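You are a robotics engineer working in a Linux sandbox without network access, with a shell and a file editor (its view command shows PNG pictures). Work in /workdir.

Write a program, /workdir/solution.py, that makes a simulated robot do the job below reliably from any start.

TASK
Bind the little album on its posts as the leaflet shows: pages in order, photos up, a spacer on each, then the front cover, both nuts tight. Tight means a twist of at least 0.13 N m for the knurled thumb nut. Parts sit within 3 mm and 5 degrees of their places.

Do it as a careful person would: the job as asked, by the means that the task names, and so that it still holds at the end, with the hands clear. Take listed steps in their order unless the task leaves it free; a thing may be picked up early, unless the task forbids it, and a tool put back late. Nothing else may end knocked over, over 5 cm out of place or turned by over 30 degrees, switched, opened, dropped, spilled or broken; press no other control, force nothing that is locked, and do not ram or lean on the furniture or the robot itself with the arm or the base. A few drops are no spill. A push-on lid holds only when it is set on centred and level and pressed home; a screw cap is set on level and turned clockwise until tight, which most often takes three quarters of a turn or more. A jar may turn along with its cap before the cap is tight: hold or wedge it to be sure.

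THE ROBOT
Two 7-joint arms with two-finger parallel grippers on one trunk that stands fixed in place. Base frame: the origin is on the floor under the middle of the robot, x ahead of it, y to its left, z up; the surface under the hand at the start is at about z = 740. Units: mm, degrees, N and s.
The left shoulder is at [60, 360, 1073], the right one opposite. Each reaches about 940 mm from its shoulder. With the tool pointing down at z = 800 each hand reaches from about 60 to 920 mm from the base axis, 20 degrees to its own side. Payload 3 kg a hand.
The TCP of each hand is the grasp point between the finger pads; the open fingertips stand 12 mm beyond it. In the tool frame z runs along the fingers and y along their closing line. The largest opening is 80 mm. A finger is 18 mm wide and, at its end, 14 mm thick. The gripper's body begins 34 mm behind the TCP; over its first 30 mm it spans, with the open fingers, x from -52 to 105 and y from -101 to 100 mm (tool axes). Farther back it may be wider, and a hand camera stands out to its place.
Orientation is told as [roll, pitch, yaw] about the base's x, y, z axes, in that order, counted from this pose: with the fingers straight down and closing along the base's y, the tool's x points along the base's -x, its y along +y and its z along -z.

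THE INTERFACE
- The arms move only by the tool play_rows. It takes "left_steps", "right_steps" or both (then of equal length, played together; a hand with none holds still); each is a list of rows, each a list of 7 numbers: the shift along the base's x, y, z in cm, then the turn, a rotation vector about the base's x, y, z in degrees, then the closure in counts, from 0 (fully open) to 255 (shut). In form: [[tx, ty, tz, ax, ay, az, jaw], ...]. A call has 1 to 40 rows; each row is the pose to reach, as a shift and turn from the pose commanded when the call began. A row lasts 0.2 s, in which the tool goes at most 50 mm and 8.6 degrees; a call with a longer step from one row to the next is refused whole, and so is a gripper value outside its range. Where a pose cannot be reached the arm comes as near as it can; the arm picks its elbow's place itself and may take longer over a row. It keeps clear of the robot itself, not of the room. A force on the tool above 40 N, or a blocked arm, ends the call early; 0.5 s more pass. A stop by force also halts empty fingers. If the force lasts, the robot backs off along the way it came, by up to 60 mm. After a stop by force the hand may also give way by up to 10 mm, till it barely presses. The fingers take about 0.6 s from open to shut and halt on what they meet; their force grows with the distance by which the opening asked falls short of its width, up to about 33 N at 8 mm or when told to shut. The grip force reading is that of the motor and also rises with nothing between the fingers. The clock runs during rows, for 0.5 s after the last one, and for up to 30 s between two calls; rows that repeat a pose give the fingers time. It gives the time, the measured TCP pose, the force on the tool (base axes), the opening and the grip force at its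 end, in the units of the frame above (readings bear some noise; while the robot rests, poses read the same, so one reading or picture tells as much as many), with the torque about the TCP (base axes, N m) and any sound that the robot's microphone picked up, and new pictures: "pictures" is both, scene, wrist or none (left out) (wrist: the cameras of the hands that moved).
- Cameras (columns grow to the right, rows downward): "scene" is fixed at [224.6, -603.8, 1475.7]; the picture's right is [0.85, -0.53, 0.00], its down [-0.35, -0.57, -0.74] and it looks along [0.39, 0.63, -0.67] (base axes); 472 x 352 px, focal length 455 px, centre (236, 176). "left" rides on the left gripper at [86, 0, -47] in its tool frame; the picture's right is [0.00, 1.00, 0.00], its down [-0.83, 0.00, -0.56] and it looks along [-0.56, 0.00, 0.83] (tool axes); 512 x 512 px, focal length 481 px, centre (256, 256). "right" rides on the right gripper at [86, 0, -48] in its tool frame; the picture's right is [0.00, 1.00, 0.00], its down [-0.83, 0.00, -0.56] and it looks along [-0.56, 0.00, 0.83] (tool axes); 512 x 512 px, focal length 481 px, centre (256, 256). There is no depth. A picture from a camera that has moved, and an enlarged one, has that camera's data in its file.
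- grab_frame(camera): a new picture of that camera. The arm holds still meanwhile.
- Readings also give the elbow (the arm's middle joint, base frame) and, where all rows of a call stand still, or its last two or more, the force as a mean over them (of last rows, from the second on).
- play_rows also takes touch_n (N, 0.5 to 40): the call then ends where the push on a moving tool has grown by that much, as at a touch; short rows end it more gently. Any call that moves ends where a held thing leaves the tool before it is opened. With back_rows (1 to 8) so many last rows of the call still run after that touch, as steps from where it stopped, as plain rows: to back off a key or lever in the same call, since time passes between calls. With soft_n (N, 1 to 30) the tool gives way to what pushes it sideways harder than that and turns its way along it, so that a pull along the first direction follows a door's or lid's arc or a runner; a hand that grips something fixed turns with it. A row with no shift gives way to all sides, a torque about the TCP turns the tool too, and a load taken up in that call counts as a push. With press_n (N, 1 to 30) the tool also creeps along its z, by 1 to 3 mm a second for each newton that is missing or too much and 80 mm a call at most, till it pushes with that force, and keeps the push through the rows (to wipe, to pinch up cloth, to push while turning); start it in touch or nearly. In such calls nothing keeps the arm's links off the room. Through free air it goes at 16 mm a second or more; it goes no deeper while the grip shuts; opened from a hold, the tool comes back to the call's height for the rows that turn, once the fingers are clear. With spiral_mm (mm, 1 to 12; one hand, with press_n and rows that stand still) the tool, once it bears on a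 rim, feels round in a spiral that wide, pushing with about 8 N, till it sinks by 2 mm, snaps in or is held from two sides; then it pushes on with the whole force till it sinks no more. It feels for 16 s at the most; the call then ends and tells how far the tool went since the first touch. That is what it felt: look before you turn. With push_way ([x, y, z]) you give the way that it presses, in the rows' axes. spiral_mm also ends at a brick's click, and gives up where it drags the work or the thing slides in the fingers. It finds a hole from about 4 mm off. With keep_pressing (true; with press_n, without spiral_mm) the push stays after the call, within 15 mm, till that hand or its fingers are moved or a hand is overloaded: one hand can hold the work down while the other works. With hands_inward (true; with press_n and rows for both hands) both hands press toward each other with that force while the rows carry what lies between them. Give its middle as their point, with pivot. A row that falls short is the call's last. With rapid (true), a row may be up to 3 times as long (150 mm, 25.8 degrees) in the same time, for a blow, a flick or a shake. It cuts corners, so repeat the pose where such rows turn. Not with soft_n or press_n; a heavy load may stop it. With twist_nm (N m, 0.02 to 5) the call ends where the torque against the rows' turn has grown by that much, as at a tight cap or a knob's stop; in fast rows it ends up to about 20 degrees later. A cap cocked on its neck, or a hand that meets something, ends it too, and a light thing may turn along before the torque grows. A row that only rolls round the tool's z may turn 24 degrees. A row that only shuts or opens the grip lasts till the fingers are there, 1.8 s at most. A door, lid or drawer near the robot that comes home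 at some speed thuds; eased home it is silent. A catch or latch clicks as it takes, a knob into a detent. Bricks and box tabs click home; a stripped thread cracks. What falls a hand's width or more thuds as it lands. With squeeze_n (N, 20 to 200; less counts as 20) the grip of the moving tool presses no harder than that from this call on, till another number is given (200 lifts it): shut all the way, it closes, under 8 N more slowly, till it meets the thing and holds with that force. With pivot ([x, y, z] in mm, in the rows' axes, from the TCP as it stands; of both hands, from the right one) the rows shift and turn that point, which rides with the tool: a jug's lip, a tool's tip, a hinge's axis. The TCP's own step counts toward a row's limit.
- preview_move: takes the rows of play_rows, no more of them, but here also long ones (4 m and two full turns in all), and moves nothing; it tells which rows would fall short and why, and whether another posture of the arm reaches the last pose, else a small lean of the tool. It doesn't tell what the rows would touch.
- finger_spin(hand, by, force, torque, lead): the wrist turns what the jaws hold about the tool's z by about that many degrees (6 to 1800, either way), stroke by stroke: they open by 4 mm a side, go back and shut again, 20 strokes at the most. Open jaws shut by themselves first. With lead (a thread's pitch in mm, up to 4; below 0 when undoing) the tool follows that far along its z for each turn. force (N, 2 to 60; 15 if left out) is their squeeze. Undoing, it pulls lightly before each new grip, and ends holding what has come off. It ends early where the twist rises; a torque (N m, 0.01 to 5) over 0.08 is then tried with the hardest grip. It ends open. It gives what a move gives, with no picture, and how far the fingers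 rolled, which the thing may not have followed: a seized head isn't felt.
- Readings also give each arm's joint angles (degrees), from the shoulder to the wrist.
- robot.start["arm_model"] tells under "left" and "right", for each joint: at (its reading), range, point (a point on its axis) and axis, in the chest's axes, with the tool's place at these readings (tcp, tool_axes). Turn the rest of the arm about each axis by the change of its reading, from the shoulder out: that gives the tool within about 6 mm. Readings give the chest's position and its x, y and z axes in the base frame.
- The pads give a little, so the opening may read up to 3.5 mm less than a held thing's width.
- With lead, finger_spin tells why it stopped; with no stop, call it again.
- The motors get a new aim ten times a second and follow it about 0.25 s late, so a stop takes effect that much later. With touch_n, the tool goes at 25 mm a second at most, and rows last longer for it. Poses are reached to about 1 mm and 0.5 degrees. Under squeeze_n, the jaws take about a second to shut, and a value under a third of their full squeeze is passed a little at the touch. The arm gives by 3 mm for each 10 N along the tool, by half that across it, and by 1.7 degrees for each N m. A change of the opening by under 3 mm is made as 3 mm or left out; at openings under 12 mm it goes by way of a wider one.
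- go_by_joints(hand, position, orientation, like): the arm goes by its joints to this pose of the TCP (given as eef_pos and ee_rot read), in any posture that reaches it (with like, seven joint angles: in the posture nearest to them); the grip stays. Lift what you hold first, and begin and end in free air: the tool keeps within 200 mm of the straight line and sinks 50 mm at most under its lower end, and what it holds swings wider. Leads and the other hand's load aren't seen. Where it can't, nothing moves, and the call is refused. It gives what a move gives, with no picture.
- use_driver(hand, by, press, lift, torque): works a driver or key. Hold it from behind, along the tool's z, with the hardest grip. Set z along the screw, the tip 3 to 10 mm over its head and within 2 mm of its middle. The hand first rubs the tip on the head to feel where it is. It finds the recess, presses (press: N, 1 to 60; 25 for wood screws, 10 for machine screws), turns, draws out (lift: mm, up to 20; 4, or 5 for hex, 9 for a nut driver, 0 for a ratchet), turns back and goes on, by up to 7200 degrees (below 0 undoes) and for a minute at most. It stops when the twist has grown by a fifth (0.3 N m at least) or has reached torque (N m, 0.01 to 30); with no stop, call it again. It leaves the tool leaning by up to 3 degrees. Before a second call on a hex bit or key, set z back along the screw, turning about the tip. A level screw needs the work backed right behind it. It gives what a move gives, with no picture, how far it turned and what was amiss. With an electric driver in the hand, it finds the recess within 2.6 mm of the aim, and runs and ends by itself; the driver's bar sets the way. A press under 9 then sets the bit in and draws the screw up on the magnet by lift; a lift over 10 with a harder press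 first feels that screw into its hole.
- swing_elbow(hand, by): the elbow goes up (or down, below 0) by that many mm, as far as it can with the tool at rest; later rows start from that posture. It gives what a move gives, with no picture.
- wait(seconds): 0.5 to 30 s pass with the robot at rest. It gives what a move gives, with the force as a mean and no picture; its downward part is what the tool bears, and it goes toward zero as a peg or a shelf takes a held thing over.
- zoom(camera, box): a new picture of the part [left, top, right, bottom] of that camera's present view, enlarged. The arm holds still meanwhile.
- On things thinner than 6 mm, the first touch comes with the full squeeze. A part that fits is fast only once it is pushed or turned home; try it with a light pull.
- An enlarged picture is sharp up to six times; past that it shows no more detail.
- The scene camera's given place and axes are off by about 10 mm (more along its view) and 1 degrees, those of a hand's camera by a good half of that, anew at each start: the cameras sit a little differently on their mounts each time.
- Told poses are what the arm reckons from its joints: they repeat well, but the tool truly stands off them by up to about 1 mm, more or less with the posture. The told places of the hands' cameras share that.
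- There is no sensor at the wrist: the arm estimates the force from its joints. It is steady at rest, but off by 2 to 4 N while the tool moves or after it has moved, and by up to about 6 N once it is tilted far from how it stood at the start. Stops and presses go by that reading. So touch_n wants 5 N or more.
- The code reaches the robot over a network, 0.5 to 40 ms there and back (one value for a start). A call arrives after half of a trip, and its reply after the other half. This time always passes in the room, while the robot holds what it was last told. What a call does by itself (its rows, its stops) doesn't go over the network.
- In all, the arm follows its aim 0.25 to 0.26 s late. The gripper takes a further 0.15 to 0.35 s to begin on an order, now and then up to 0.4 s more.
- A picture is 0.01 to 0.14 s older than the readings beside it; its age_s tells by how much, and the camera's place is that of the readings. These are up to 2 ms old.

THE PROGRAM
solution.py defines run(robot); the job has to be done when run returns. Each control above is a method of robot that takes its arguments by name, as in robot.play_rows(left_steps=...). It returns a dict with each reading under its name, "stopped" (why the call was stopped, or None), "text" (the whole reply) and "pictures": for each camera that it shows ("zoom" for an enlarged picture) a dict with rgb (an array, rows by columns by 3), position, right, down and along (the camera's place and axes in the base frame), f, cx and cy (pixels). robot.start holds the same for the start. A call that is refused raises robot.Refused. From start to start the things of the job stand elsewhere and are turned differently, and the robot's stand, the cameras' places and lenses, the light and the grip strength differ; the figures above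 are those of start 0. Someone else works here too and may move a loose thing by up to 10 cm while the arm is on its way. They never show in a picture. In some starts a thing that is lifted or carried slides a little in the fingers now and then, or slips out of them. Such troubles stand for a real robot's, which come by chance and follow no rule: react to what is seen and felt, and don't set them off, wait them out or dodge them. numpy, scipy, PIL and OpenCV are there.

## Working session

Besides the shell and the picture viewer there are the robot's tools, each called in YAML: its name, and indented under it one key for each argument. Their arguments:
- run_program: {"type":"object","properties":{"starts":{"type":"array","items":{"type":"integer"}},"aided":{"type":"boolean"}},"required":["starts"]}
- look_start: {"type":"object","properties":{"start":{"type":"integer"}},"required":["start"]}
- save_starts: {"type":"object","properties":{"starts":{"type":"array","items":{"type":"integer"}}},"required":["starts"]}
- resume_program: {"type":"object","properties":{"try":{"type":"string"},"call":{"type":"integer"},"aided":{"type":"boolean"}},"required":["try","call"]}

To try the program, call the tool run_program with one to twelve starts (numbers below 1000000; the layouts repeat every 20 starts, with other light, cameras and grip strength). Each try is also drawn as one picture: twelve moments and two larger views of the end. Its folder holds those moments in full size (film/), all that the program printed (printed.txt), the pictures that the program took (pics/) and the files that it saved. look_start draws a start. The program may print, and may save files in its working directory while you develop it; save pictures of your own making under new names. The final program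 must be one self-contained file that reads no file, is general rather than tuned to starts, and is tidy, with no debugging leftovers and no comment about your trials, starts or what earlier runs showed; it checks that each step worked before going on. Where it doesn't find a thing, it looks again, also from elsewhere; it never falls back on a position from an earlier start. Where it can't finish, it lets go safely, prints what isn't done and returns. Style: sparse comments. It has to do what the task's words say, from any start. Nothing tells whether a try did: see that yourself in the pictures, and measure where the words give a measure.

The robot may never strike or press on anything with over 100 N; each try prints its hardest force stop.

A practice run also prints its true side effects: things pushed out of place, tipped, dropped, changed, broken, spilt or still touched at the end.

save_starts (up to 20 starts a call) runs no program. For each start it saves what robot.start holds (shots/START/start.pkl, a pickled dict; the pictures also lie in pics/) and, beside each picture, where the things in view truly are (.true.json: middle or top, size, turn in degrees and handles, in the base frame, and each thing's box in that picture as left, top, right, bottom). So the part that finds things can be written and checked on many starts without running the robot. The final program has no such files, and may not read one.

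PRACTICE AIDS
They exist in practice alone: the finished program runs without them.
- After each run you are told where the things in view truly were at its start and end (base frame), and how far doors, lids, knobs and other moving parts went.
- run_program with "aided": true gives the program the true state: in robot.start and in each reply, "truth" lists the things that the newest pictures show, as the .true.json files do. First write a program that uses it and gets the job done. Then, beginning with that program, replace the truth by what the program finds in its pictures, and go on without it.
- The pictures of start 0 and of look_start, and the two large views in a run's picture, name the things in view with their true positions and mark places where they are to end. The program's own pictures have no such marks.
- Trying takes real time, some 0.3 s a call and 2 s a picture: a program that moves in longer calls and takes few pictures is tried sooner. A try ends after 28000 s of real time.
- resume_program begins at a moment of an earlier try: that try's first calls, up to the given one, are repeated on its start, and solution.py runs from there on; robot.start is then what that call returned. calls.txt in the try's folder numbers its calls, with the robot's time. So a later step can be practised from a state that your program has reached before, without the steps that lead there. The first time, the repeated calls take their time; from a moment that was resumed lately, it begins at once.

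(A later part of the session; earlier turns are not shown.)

```bash
cd /workdir; ls dev; wc -l dev/p1_vision.py dev/p2_arm.py dev/p3_job.py dev/debug.py dev/stress.py; cat dev/build.sh; cat dev/p2_arm.py
```

```text
base.py
build.sh
colstat.py
debug.py
drops.py
ed.py
held_test.py
lg.py
load.py
mont.py
offline.py
ortho.py
p1_v5.py
p1_vision.py
p2_arm.py
p3_job.py
p3_old.py
p3_v4.py
p3_v5.py
p_test.py
plan_test.py
s1.py
search_test.py
shove_test.py
show.py
stats.py
stress.py
t1.py
t2.py
t3.py
t4.py
t5.py
t6.py
t7.py
t8.py
t9.py
x1.py
x2.py
  564 dev/p1_vision.py
  173 dev/p2_arm.py
 1096 dev/p3_job.py
   37 dev/debug.py
   48 dev/stress.py
 1918 total
#!/bin/bash
cd /workdir
cat dev/p1_vision.py dev/debug.py dev/p2_arm.py dev/p3_job.py $1 > solution.py && python3 -m py_compile solution.py


SIDE = {'left': 1.0, 'right': -1.0}
TIPS = 12.0
# the hand camera's nominal pose in the tool frame
MOUNT = {hand: pose([85.9, 0.05, z], np.column_stack([[0, 1, 0], unit([-0.8268, 0, -0.5625]), unit([-0.5625, 0, 0.8268])]))
         for hand, z in (('left', -47.2), ('right', -47.9))}
STRETCH = 712.0
SHORT = 'out of reach'


def attitude(yaw, lean=(0, 0)):
    """Tool axes: turned by yaw about the vertical, then leaning by a level rotation vector."""
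    return Rotation.from_rotvec([lean[0], lean[1], 0], degrees=True).as_matrix() @ turn(UP, yaw) @ DOWN


def yaw_and_lean(R):
    axis = np.cross(-UP, R[:, 2])
    lean = unit(axis)[:2] * np.degrees(np.arccos(np.clip(-R[2, 2], -1, 1)))
    return heading(attitude(0, lean).T @ R) * -1, lean


class Arm:
    """One arm. Poses are 4 x 4, in the frame in which its camera's place is told."""

    def __init__(self, robot, hand):
        self.robot, self.hand, self.side = robot, hand, SIDE[hand]
        start = robot.start
        self.shoulder = np.array(start['chest position']) + np.array(start['arm_model'][hand]['point'][0])
        self.roll_range = start['arm_model'][hand]['range'][6]
        self.shift, self.skew, self.looks = np.zeros(3), np.zeros(3), 0
        self.fix, self.grey = np.eye(4), None
        self.floor, self.album = BOARD_Z, None
        self.take(start)
        self.note_camera(start['pictures'][hand])
        self.aim = self.tool
        self.jaw = self.counts(self.width)

    @staticmethod
    def counts(width):
        return float(np.clip(round(255 * (1 - width / 80)), 0, 255))

    def take(self, reply):
        self.reply = reply
        R = Rotation.from_euler('xyz', reply[self.hand + '_ee_rot'], degrees=True).as_matrix() @ DOWN
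        self.reading = pose(reply[self.hand + '_eef_pos'], R)
        self.width = reply[self.hand + '_width']
        self.force = np.array(reply[self.hand + '_ft_force'])
        self.joints = np.array(reply[self.hand + '_joint angles'])

    @property
    def tool(self):
        return pose(self.reading[:3, 3] + self.shift, twist(np.r_[0, 0, 0, self.skew])[:3, :3] @ self.reading[:3, :3])

    def note_camera(self, pic):
        T = pose(pic['position'], np.column_stack([pic['right'], pic['down'], pic['along']])) @ inv(MOUNT[self.hand])
        self.looks += 1
        k = max(0.25, 1 / self.looks)
        self.shift += k * (T[:3, 3] - self.reading[:3, 3] - self.shift)
        self.skew += k * (untwist(pose(R=T[:3, :3] @ self.reading[:3, :3].T))[3:] - self.skew)

    def view_of(self, pic):
        tool = self.tool
        w = self.width / 2
        boxes = [[(x, s * y, z) for x in (-a, a) for y in ys for z in zs] for s in (-1, 1)
                 for a, ys, zs in ((10.5, (w - 2.5, w + 16), (-12, TIPS + 1)), (13, (w + 1, w + 32), (-34, -8)))]
        view = View(pic, self.fix, self.grey, [apply(tool, b) for b in boxes])
        view.tool = view.told @ inv(MOUNT[self.hand])
        return view

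    def look(self, around=None, size=None):
        """A new picture; enlarged to `size` mm around a point if one is given."""
        pic = self.robot.grab_frame(camera=self.hand)['pictures'][self.hand] if around is None else None
        if pic is None:
            T = self.tool @ MOUNT[self.hand] @ self.fix
            Q = apply(inv(T), around)
            f = self.robot.start['pictures'][self.hand]['f']
            half = np.clip(size / 2 * f / Q[2], 43, 256)
            u, v = np.clip(Q[:2] / Q[2] * f + 256, half, 512 - half)
            box = [int(u - half), int(v - half), int(u - half) + int(2 * half), int(v - half) + int(2 * half)]
            pic = self.robot.zoom(camera=self.hand, box=box)['pictures']['zoom']
        self.note_camera(pic)
        return self.view_of(pic)

    def posture(self, T):
        """How far the wrist is from the shoulder, and the last joint's angle, for a tool pose."""
        z = T[:3, 2]
        flange = T[:3, 3] - 207 * z - self.shoulder
        wrist = flange
        for _ in range(4):
            d = np.linalg.norm(wrist)
            bend = np.arccos(np.clip((d * d + 393 ** 2 - 327 ** 2) / (2 * d * 393), -1, 1)) + 0.21
            ray = wrist / d
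            forearm = ray * np.cos(bend) - unit(UP - ray * ray[2]) * np.sin(bend)
            out = unit(forearm - z * (forearm @ z) + 0.3 * unit(flange * [1, 1, 0]) * max(0, forearm @ z - 0.8) / 0.2)
            wrist = flange - 88 * unit(out - z * (out @ z))
        roll = self.side * np.degrees(np.arctan2(-np.cross(out, -T[:3, 0]) @ z, out @ -T[:3, 0]))
        middle = np.mean(self.roll_range)
        return np.linalg.norm(wrist), middle + wrap(roll - middle)

    def reaches(self, T, spare=0.0):
        stretch, roll = self.posture(T)
        return 230 < stretch < STRETCH - spare and self.roll_range[0] + 10 < roll < self.roll_range[1] - 10

    def within_reach(self, T):
        """The same pose, leaning toward the shoulder as far as the arm needs it to."""
        axis = np.cross(T[:3, 3] - self.shoulder, UP)
        for lean in np.arange(0, 40, 0.5):
            X = pose(T[:3, 3], turn(axis, lean) @ T[:3, :3])
            if self.posture(X)[0] < STRETCH:
                break
        return X

    def yaw_of(self, T):
        """A pose's yaw, unwound the way the last joint has to turn to get there."""
        yaw = yaw_and_lean(T[:3, :3])[0]
        d = T[:3, 3] - self.shoulder
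        near = np.degrees(np.arctan2(d[1], d[0])) + self.side * self.posture(T)[1]
        return near + wrap(yaw - near)

    def line(self, A, B, speed=40.0, spin=8.0):
        """Poses from A to B, drawn toward the shoulder where the straight way is out of reach."""
        ya, yb = self.yaw_of(A), self.yaw_of(B)
        la, lb = yaw_and_lean(A[:3, :3])[1], yaw_and_lean(B[:3, :3])[1]
        d = B[:3, 3] - A[:3, 3]
        n = int(np.ceil(max(np.linalg.norm(d) / speed, (abs(yb - ya) + np.linalg.norm(lb - la)) / spin, 1e-6)))
        steps = np.ones(n) if n < 3 else np.r_[0.4, np.ones(n - 1), 0.5, 0.1]
        limit = max(STRETCH, self.posture(A)[0], self.posture(B)[0]) + 0.5
        path = []
        for k in np.cumsum(steps) / steps.sum():
            T = pose(A[:3, 3] + k * d, attitude(ya + k * (yb - ya), la + k * (lb - la)))
            path.append(moved(T, max(0, self.posture(T)[0] - limit) * unit((self.shoulder - T[:3, 3]) * [1, 1, 0])))
        return path

    def play(self, path, **options):
        """Plays poses as rows. Gives why the arm did not get to the last one, or None."""
        path = list(path)
        while path:
            rows = []
            for T in path[:40]:
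                w = untwist(pose(R=T[:3, :3] @ self.aim[:3, :3].T))[3:]
                if rows and np.linalg.norm(w) > 160:
                    break
                rows.append([float(v) for v in (*(T[:3, 3] - self.aim[:3, 3]) / 10, *w, self.jaw)])
            try:
                self.take(self.robot.play_rows(**{self.hand + '_steps': rows}, **options))
            except self.robot.Refused as refusal:
                return str(refusal)
            self.aim, path = path[len(rows) - 1], path[len(rows):]
            short = 'out of reach' in self.reply['text'] and np.abs(untwist(inv(self.aim) @ self.tool)).max() > 2
            if self.reply['stopped'] or short:
                self.aim = self.tool
                if self.reply['stopped'] or not path:
                    return self.reply['stopped'] or SHORT
                path = self.line(self.aim, path[0]) + path[1:]
        return None

    def go(self, *targets, speed=40.0, hold=1, **options):
        path = [self.aim]
        for T in targets:
            path += self.line(path[-1], T, speed)
        return self.play(path[1:] + path[-1:] * hold, **options)

    def holds(self, kind):
        return abs(self.width + 1.2 - width_of(kind)) < 3.4

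    def set_jaw(self, width, rows=4, **options):
        self.jaw = self.counts(width)
        return self.play([self.aim] * rows, **options)


def moved(T, d):
    return pose(d) @ T
```

```bash
cd /workdir; sed -n 1,480p dev/p3_job.py
```

```text
BOARD_Z, REST_HIGH, JIG_HIGH = 754.0, 10.0, 12.0
PITCH, TIGHT = 0.8, 0.13
EASY = 6.0
COUNTS = {**dict.fromkeys(PAGES + ('cover', 'back'), 1), 'spacer': 5, 'nut': 2}
NAMES = {'cover': 'front cover', 'back': 'back cover', 'spacer': 'spacer', 'nut': 'nut'}


class Trouble(Exception):
    pass


class Part:
    def __init__(self, kind, T):
        self.kind, self.T, self.sure = kind, T, False

    def grasp(self, G):
        """The tool's pose for a grip. Where the part slopes across its width, the hand stays upright."""
        return upright(self.T, self.kind) @ G


def upright(T, kind):
    """A part's pose, rolled level about its length and lowered to its lower edge."""
    slope = np.arctan2(T[2, 1], T[2, 2])
    return moved(T @ pose(R=turn([1, 0, 0], -np.degrees(slope))), -abs(np.sin(slope)) * width_of(kind) / 2 * UP)


def name_of(kind):
    return NAMES.get(kind.split()[0], kind.split()[0] + ' page')


def level(T, z=None):
    return pose([T[0, 3], T[1, 3], T[2, 3] if z is None else z], turn(UP, heading(T)))


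def slab(T, x, y, z, step=4.0):
    """Points all over a rectangle of a frame."""
    gx, gy = (np.linspace(a, b, int((b - a) / step) + 2) for a, b in (x, y))
    return apply(T, np.stack(np.meshgrid(gx, gy, [z]), -1).reshape(-1, 3))


def shape_of(part):
    a, b = length_of(part.kind) / 2, width_of(part.kind) / 2
    top = thickness_of(part.kind)
    photos = [slab(part.T, (-70, 70), (-26, 7), top + PHOTO)] if part.kind in PAGES else []
    return np.concatenate([slab(part.T, (-a, a), (-b, b), z) for z in (0, top)] + photos)


def sunk(part, points, floor):
    """How far a sighted pose lies inside the floor or the things under it."""
    Q = apply(inv(part.T), points)
    under = np.all(np.abs(Q[:, :2]) < [length_of(part.kind) / 2 - 2, width_of(part.kind) / 2 - 2], 1) & (Q[:, 2] < 4)
    return max(Q[under, 2].max(initial=0), floor - shape_of(part)[:, 2].min())


def room_under(tool, narrow, wide, points, floor):
    """How far the hand could sink before it meets points or floor, the jaws anywhere between two widths."""
    Q = apply(inv(tool), points)
    a, b = narrow / 2, wide / 2
    boxes = [(-52, 105, -101, 101, -34)]
    for half, y0, y1, z in ((9, a, b + 14, TIPS), (13, a + 2, b + 32, -8)):
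        boxes += [(-half, half, y0, y1, z), (-half, half, -y1, -y0, z)]
    room = np.inf
    for x0, x1, y0, y1, z in boxes:
        under = (Q[:, 0] > x0 - 2) & (Q[:, 0] < x1 + 2) & (Q[:, 1] > y0 - 2) & (Q[:, 1] < y1 + 2)
        corners = apply(tool, [(x, y, z) for x in (x0, x1) for y in (y0, y1)])
        room = min(room, Q[under, 2].min(initial=np.inf) - z, corners[:, 2].min() - floor)
    return room


def lowered(tool, points, floor, most):
    """A pose of the shut hand, let down toward points or floor by `most` at the most, and how far that is."""
    depth = 0.0
    for _ in range(5):
        room = room_under(moved(tool, -depth * UP), 0, 0, points, floor) - 1
        if abs(room) < 0.3 or room > 0 and depth == most:
            return moved(tool, -depth * UP), depth
        depth = min(most, depth + room * -tool[2, 2])
    return tool, -np.inf


def grip_pose(kind, along, spin, lean, cant, under):
    """The tool in a part's frame. It leans about its closing line and cants about the part's length."""
    R = turn([1, 0, 0], cant) @ turn(UP, spin) @ turn([0, 1, 0], lean) @ DOWN
    t = thickness_of(kind)
    return pose(np.array([along, 0, t / 2]) - (TIPS - under - t / 2) * R[:, 2], R)


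@functools.cache
def grips_for(kind):
    """All ways to hold a part, the plainest first, as (cost, tool in the part's frame, whether it is deep)."""
    if kind == 'nut':
        options = [(0, spin, lean, 0, under, 0.4 * (-under - 2)) for spin in range(0, 360, 15)
                   for lean in (0, 8, -8, 16, -16) for under in (-2, -4)]
    else:
        depths = {8: 0, 6: 1, 4: 2.5, 2: 4, 0.5: 6, -0.6: 8}
        alongs = (0, 17, -17, 54, -54, 66, -66) if kind == 'spacer' else (0, 15, -15, 30, -30, 45, -45, 58, -58)
        # a shallow grip that leans holds by the fingers' lower corners
        options = [(along, spin, lean, cant, under - 9 * np.tan(np.radians(abs(lean))) * (under < 1), depths[under])
                   for along in alongs for spin in (0, 180) for lean in (0, 6, -6, 12, -12, 18, -18, 26, -26, 35)
                   for cant in (0, 2.5, -2.5, 5, -5) for under in depths
                   if under - width_of(kind) / 2 * np.sin(np.radians(abs(cant))) > -0.7]
    grips = []
    for along, spin, lean, cant, under, cost in options:
        G = grip_pose(kind, along, spin, lean, cant, under)
        in_view = LENGTH / 2 - along * G[0, 0]
        cost += 0.03 * abs(along) + 0.12 * abs(lean) + 0.5 * abs(cant) + 0.08 * max(0, 55 - in_view)
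        grips.append((cost, G, kind == 'nut' or under > 1))
    return sorted(grips, key=lambda grip: grip[0])


class Job:
    def __init__(self, robot):
        self.robot = robot
        self.arms = [Arm(robot, hand) for hand in ('right', 'left')]
        self.parts, self.rests = [], []
        self.album, self.height = None, thickness_of('back')
        self.active, self.target, self.held = None, None, None
        self.stack, self.twists, self.doubt = ['back'], {}, False
        self.chance = np.random.default_rng(0)

    # Moving

    def move(self, arm, *targets, **options):
        stop = arm.go(*targets, **options)
        if stop:
            raise Trouble(f'the {arm.hand} arm stopped: {stop[:110]}')

    def travel(self, arm, T, **options):
        """Goes to a pose over the top of everything on the board, with the other arm out of the way."""
        if self.active is not arm:
            for other in self.arms:
                if other is not arm:
                    self.park(other)
            self.active = arm
        self.cross(arm, T, **options)

    def cross(self, arm, T, **options):
        high = arm.floor + 95
        way = [moved(X, (high - X[2, 3]) * UP) for X in (arm.aim, T) if X[2, 3] < high]
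        stop = arm.go(*way, T, **options)
        if stop and stop != SHORT:
            raise Trouble(f'the {arm.hand} arm stopped: {stop[:110]}')

    def park(self, arm):
        T = pose([430, 470 * arm.side, 1060], attitude(0))
        if np.abs(arm.aim - T).max() > 0.1:
            self.cross(arm, T)

    def home_in(self, arm, target, holes, close):
        """Comes down to a pose, and again with a corrected aim while the holes (tool frame) are off."""
        aim = target
        for _ in range(5):
            self.move(arm, moved(aim, 6 * UP), speed=10, hold=0)
            self.move(arm, aim, speed=3)
            miss = np.linalg.norm((apply(arm.tool, holes) - apply(target, holes))[:, :2], axis=1).max()
            if miss < close:
                break
            aim = aim @ twist(0.5 * untwist(inv(arm.tool) @ target))
        log('  home', _, miss)

    # Looking

    def overview(self, arm, x, y):
        self.travel(arm, pose([x, y, 1130], attitude(0, (0, 12))))
        view = arm.look()
        dump('over', view)
        if arm.grey is None:
            arm.grey = view.grey
        return view

    def sightings(self, view, kinds, centre, half, floor):
        found = []
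        for kind in kinds:
            z = floor + (0 if kind == 'nut' else REST_HIGH)
            for score, T in spot_parts(view, kind, centre, half, z, COUNTS[kind] + 1, 2.0 if kind == 'nut' else 3.0):
                if kind == 'nut':
                    T, fit = fit_part([view], kind, T, (6, 6, 1, 0.1, 0.1, 0.1), (5, 3, 1.5, 1.0))
                else:
                    T, fit = fit_part([view], kind, T, (8, 8, 8, 3, 3, 8), (7, 4, 2.5, 1.6, 1.0))
                if score > 0.55 and fit > 0.6 and not (kind == 'nut' and self.behind_post(view, T)):
                    found.append((score + fit, Part(kind, T)))
        return found

    def behind_post(self, view, T):
        """Whether a spot is seen in line with the tip of a post."""
        if self.album is None:
            return False
        tips = self.post_tips(self.album)
        return np.linalg.norm(view.hit(view.px(apply(T, [0, 0, NUT_H / 2])), tips[0, 2] - 4) - tips, axis=1).min() < 16

    def note(self, sightings, known):
        """Adds the best sightings to the known loose parts. A part that was not seen is still reckoned where it was."""
        fresh = [part for _, part in sorted(sightings, key=lambda s: (s[1].kind == 'nut', -s[0]))]
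        old, self.parts = [part for part in self.parts if part not in known], list(known)
        for part in fresh + old:
            others = self.parts + [Part('back', self.album)] if self.album is not None else self.parts
            taken = False
            for other in others:
                x, y, _ = np.abs(apply(inv(other.T), part.T[:3, 3]))
                if part.kind == 'nut' or other.kind == 'back':
                    taken |= x < length_of(other.kind) / 2 + 5 and y < width_of(other.kind) / 2 + 5 and (
                        part in fresh or other.kind == 'nut')
                elif other.kind == part.kind:
                    taken |= x < 60 and y < width_of(other.kind) / 2 + 5 and abs(other.T[:3, 0] @ part.T[:3, 0]) > 0.97
            have = sum(other.kind.split()[0] == part.kind.split()[0] for other in self.parts)
            if not taken and have + self.stack.count(part.kind.split()[0]) < COUNTS[part.kind.split()[0]]:
                self.parts.append(part)

    def survey(self, shift=(0, 0), known=()):
        """Looks over the whole board for the parts that are still loose."""
        right, left = self.arms
        kinds = [kind for kind in COUNTS if self.stack.count(kind) < COUNTS[kind]] + ['back'] * (self.album is None)
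        spots = [(left, 520, 200), (right, 520, -360), (right, 520, -80)]
        if self.album is not None:
            x, y = self.album[:2, 3] + [-130, 0]
            spots = [(left, x, y + 270), (left if y > -50 else right, x, y), (right, x, y - 270)]
        found = []
        for arm, x, y in spots:
            view = self.overview(arm, x + shift[0], y + shift[1])
            found += self.sightings(view, kinds, view.hit(view.c + [0, -30], arm.floor), 270, arm.floor)
        backs = [s for s in found if s[1].kind == 'back']
        if backs:
            self.album = level(max(backs, key=lambda s: s[0])[1].T, BOARD_Z + JIG_HIGH)
        self.note([s for s in found if s[1].kind != 'back'], known)
        log('parts', [(p.kind, *p.T[:3, 3].round().astype(int).tolist()) for p in self.parts])

    def read_leaflet(self, arm):
        x, y = self.album[:2, 3]
        for back, aside in ((60, 0), (90, -50), (90, 50), (20, 0)):
            self.travel(arm, arm.within_reach(pose([x - back, y + aside, 1120], attitude(0, (0, -20)))))
            view = arm.look()
            dump('leaflet', view, album=self.album)
            order = page_order(view, self.album[:3, 3] + [210, 0, 0])
            if order:
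                return order
        raise Trouble('the leaflet could not be read')

    def calibrate(self, arm):
        """Finds how the camera sits on the hand, and the board's height, by looking at the parts from several sides."""
        pages = [part for part in self.parts if width_of(part.kind) > 30]
        page = min(pages, key=lambda part: np.linalg.norm(part.T[:2, 3] - [620, 250 * arm.side]))
        x, y = page.T[:2, 3]
        own = -90 * arm.side
        views = []
        for yaw, back, high, pitch in ((0, -55, 170, 25), (0, -5, 140, 0), (-0.7 * own, 10, 135, 0), (own, 15, 135, 0)):
            self.travel(arm, pose([x, y, arm.floor + high] + attitude(yaw)[:, 0] * back, attitude(yaw, (0, pitch))), hold=2)
            views.append(arm.look())
        seen = []
        for view in views:
            for part in self.parts:
                if part.kind != 'nut' and view.shows(view.px(apply(part.T, outline(part.kind)[0]))).mean() > 0.45:
                    T, fit = fit_part([view], part.kind, part.T, (12, 12, 8, 1.5, 1.5, 3), COARSE, (35, 35, 15, 0, 0, 4))
                    if fit > 0.75:
                        seen.append((part, part_edges(view, part.kind, T, 0.7)))
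        parts = list({part: 0 for part, _ in seen})

        def place(part, x):
            i = 6 + 4 * parts.index(part)
            return pose(part.T[:3, 3] + x[i:i + 3], turn(UP, heading(part.T) + x[i + 3]))

        def residuals(x):
            for view in views:
                view.set_fix(twist(x[:6]))
            return np.concatenate([e.misfit(place(part, x)) for part, e in seen]), np.concatenate([e.w for _, e in seen])

        sigma = np.r_[8, 8, 8, 1, 1, 1, [20, 20, 20, 5] * len(parts)]
        x0 = solve(residuals, np.zeros(len(sigma)), sigma, 30, 4)[0]
        x, spread = solve(lambda v: residuals(x0 + v), -x0, sigma, 1.2)
        x = x + x0
        r = residuals(x)[0]
        arm.fix = twist(x[:6])
        arm.floor = np.median([place(part, x)[2, 3] for part in parts]) - REST_HIGH
        log('calib', arm.hand, x[:6], spread[:3], np.median(np.abs(r)), len(seen), arm.floor)
        self.feel_board(arm, page)

    def feel_board(self, arm, page):
        """Feels the board with the fingertips beside a page, and corrects the camera's height by that."""
        arm.jaw = arm.counts(80)
        if not self.locate(arm, page):
            return
        flip = 180 * (arm.side * page.T[1, 0] > 0)
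        T = level(page.T, arm.floor) @ grip_pose(page.kind, 0, flip, 0, 0, 0)
        if not arm.reaches(T) or room_under(T, 80, 80, self.obstacles(arm, page), arm.floor - 8) < 6:
            return
        felt = []
        for _ in range(4):
            self.move(arm, moved(T, 18 * UP), moved(T, 5 * UP), speed=10)
            if arm.go(moved(T, -7 * UP), speed=1, touch_n=6):
                felt.append(arm.tool[2, 3] - TIPS - 0.4 - arm.floor)
            if len(felt) > 1 and abs(felt[-1] - felt[-2]) < 0.6:
                error = np.mean(felt[-2:])
                arm.fix = pose(-error * MOUNT[arm.hand][2, :3]) @ arm.fix
                arm.floor += error
                break
        log('  felt', np.array(felt), arm.floor)
        self.move(arm, moved(T, 30 * UP), speed=10)

    def find_posts(self, arm):
        """Measures the album by its posts, with the hand turned as it is when it brings a part."""
        def stand(yaw, eye):
            R = attitude(yaw)
            return arm.within_reach(pose(eye - R @ (MOUNT[arm.hand] @ arm.fix)[:3, 3], R))

        def look(T):
            self.travel(arm, T, hold=2)
            view = arm.look()
            dump('posts', view)
            return view

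        def fit_posts(views, T, reaches):
            return refine(lambda X, reach: [post_edges(v, X, self.height, reach) for v in views], T,
                          (5, 5, 0.01, 0.01, 0.01, 2), reaches)

        T = level(self.album, arm.floor + JIG_HIGH)
        if all(other.album is None for other in self.arms):
            view = look(stand(0, T[:3, 3] + [-95, 0, 175]))
            T = fit_part([view], 'back', T, (12, 12, 0.1, 0.01, 0.01, 3), COARSE, (30, 30, 0, 0, 0, 5))[0]
            T = max((fit_posts([view], T @ pose(R=turn(UP, a)), (3, 1.6, 1.0)) for a in (0, 180)), key=lambda f: f[1])[0]
        end = arm.side * np.sign(T[1, 0])
        for away in (88, 100, 76):
            stands = [stand(heading(T) + 90 + 90 * end, apply(T, [end * away, y, POST_TOP + 97])) for y in (22, -18)]
            if tilt(stands[0]) > 24:
                return
            found, fit = fit_posts([look(X) for X in stands], T, (5, 3, 1.6, 1.0, 0.7))
            log('album', arm.hand, found[:3, 3], heading(found), fit, tilt(stands[0]))
            if fit > 0.4:
                self.album = arm.album = found
                return
        raise Trouble('the posts are not in sight')

    def locate(self, arm, part, reaches=COARSE):
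        """Looks at a part from where the arm is, and says whether it lies about where it was."""
        view = arm.look()
        dump('loc_' + part.kind, view, T=part.T)
        if part.kind == 'nut':
            T, fit = fit_part([view], 'nut', level(part.T), (8, 8, 0.1, 0.1, 0.1, 0.1), reaches, (35, 35, 0, 0, 0, 0))
        else:
            T, fit = fit_part([view], part.kind, part.T, (8, 8, 5, 3, 3, 8), reaches, (35, 35, 8, 0, 0, 25))
        log('  loc', part.kind, T[:3, 3], heading(T), tilt(T), fit)
        if fit > 0.55:
            part.T = level(T) if tilt(T) < 2.5 else T
            for rest in self.rests:
                if rest.kind == part.kind and not rest.sure and np.linalg.norm(rest.T[:3, 3] - T[:3, 3]) < 8:
                    rest.T, rest.sure = level(T), True
        return fit > 0.55

    def in_hand(self, arm, part):
        """The pose of the held part in the tool's frame."""
        kind, name = part.kind, name_of(part.kind)
        if not arm.holds(kind):
            raise Trouble(f'the {name} is not in the fingers')
        view = arm.look()
        dump('held_' + kind, view, H=self.held)
        T, fit = fit_held(view, kind, self.held)
        slide = untwist(inv(view.tool @ self.held) @ T)
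        log('  held', slide, fit, arm.width)
        if fit > 0.35:
            self.held = inv(view.tool) @ T
            if np.abs(slide)[[0, 4]].max() > 10:
                raise Trouble(f'the {name} slid in the fingers')
        elif kind != 'nut':
            raise Trouble(f'the {name} is not seen well in the fingers')
        return self.held

    # Planning

    def obstacles(self, arm, skip=None):
        """Points on the album, the loose parts, their rests and the space where the leaflet stands."""
        A = level(self.album, arm.floor + JIG_HIGH)
        points = [slab(A, (-83, 83), (-38, 38), 4), slab(A, (-74, 74), (-29, 29), self.height)]
        points += [slab(A, (x - 3, x + 3), (17, 23), POST_TOP) for x in (-HOLE_X, HOLE_X)]
        points += [shape_of(part) for part in self.parts if part is not skip]
        if self.stack[-1] in PAGES:
            points.append(slab(A, (-70, 70), (-26, 7), self.height + PHOTO))
        for rest in self.rests:
            y = 13 if rest.kind == 'spacer' else 21
            points += [slab(level(rest.T, arm.floor), (x - 4, x + 4), (-y, y), REST_HIGH) for x in (-35, 35)]
        points += [slab(pose(A[:3, 3] + [165, 0, 0], turn([0, 1, 0], -63)), (-10, 280), (-270, 270), 0, 12)]
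        return np.concatenate(points)

    def seats(self, arm, kind, post=None):
        """The poses in which a part may end on the stack."""
        if kind == 'nut':
            return [arm.album @ pose([post, hole_y('back'), POST_TOP - 5], turn(UP, a)) for a in range(0, 360, 30)]
        return [arm.album @ pose([0, hole_y('back') - hole_y(kind), self.height], turn(UP, a))
                for a in ((0, 180) if kind == 'spacer' else (0,))]

    @staticmethod
    def strain(arm, T):
        """How awkward a tool pose is; infinite out of reach."""
        if not arm.reaches(T):
            return np.inf
        stretch, roll = arm.posture(T)
        return 0.004 * max(0, -T[1, 3] * arm.side) + 0.004 * abs(roll - 45) + 0.01 * max(0, stretch - 680)

    def best_seat(self, arm, seats, G, start):
        """The cost of the best seat and its number. The camera is to be on the arm's own side."""
        costs = []
        for T in seats:
            X = T @ G
            turned = 1 - arm.side * X[1, 0]
            if len(seats) > 2 or turned < 1:
                costs.append(self.strain(arm, X) + turned + 0.6 * (1 - X[:3, 0] @ start[:3, 0]))
            else:
                costs.append(np.inf)
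        return min(costs), int(np.argmin(costs))

    def plan(self, part, post=None, bound=np.inf, direct=True, arms=None, skip=None):
        """The best (cost, arm, grip) that takes a part, and if direct also brings it to the album."""
        best = (bound, None, None)
        size, slope = width_of(part.kind), abs(part.T[2, 1])
        for arm in arms or self.arms:
            if slope > (0.26 if size > 30 else 0.47) or direct and (arm.album is None or slope > 0.06):
                continue
            points = self.obstacles(arm, skip or part)
            points = points[np.linalg.norm(points - part.T[:3, 3], axis=1) < 230]
            frame = moved(part.grasp(np.eye(4)), sunk(part, points, arm.floor) * UP)
            seats = self.seats(arm, part.kind, post) if direct else None
            for cost, G, deep in grips_for(part.kind):
                if cost >= best[0]:
                    break
                T = frame @ G
                cost += self.strain(arm, T) if deep or not direct else np.inf
                if cost < best[0] and direct:
                    cost += self.best_seat(arm, seats, G, T)[0]
                if cost < best[0] and room_under(T, size + 4, size + 12, points, arm.floor) > 0.3:
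                    best = (cost, arm, G)
        return best

    def places(self, arm, part):
        """The poses in which a part can lie on a free pair of rests."""
        others = [shape_of(other) for other in self.parts if other is not part]
        rests = [rest for rest in self.rests if rest.sure and width_of(rest.kind) >= width_of(part.kind) and
                 all(np.any(np.abs(apply(inv(rest.T), P))[:, :2] > [80, width_of(part.kind) / 2 + 22], axis=1).all()
                     for P in others)]
        high = REST_HIGH + PHOTO * (part.kind in map(UNDERSIDE.get, PAGES))
        return [level(rest.T, arm.floor + high) @ pose(R=turn(UP, flip)) for rest in rests for flip in (0, 180)]

    def on_rests(self, part):
        return tilt(part.T) < 5 and any(np.all(np.abs(apply(inv(rest.T), part.T[:3, 3])) < [30, 30, 4]) for rest in self.rests)

    def relay(self, part, bound):
        """The best (cost, arm, grip, place) that brings a part to free rests, from where it can go to the album."""
        best = (bound, None, None, None)
        size = width_of(part.kind)
        for arm in self.arms:
            taking, _, G = self.plan(part, bound=best[0] - 3, direct=False, arms=[arm])
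            points = self.obstacles(arm, part)
            for T in self.places(arm, part) if G is not None else ():
                cost = 3 + taking + self.strain(arm, T @ G) + 0.004 * np.linalg.norm(T[:3, 3] - part.T[:3, 3])
                cost += 0.3 * (1 - T[:3, 0] @ part.T[:3, 0])
                if cost < best[0] and room_under(T @ G, size + 4, size + 10, points, arm.floor) > 0.3:
                    onward, other, _ = self.plan(Part(part.kind, T), bound=best[0] - cost, skip=part)
                    if other:
                        best = (cost + onward, arm, G, T)
        return best

    def straddle(self, part):
        """An arm and a pose, in the part's frame, from which the farther finger can draw the end of a far part in."""
        size = width_of(part.kind)
        arm = min(self.arms, key=lambda arm: np.linalg.norm(arm.shoulder - part.T[:3, 3]))
        points = self.obstacles(arm, part)
        for skew in (0, 10, -10, 15, -15, 20, -20):
            span = size / np.cos(np.radians(skew)) + 18 * abs(np.tan(np.radians(skew)))
            for _, G, _ in grips_for(part.kind):
                if abs(G[2, 1]) < 0.05 and (abs(G[0, 3]) > 40 or part.kind == 'nut'):
                    T = part.grasp(pose(G[:3, 3], turn(UP, skew) @ G[:3, :3]))
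                    way = T[:3, 1] * np.sign(T[:3, 1] @ (arm.shoulder - T[:3, 3]))
                    T = moved(T, (38 - span / 2) * way)
                    if arm.reaches(T) and room_under(T, size + 4, 80, points, arm.floor) > 0.5:
                        return arm, inv(part.grasp(np.eye(4))) @ T
        return None, None

    def pushes(self, arm, part):
        """Ways for the shut fingers to push a part by an edge, as (how much freer it would lie, poses)."""
        a, b = length_of(part.kind) / 2, width_of(part.kind) / 2
        points = self.obstacles(arm, part)
        points = points[np.linalg.norm(points - part.T[:3, 3], axis=1) < 260]
```

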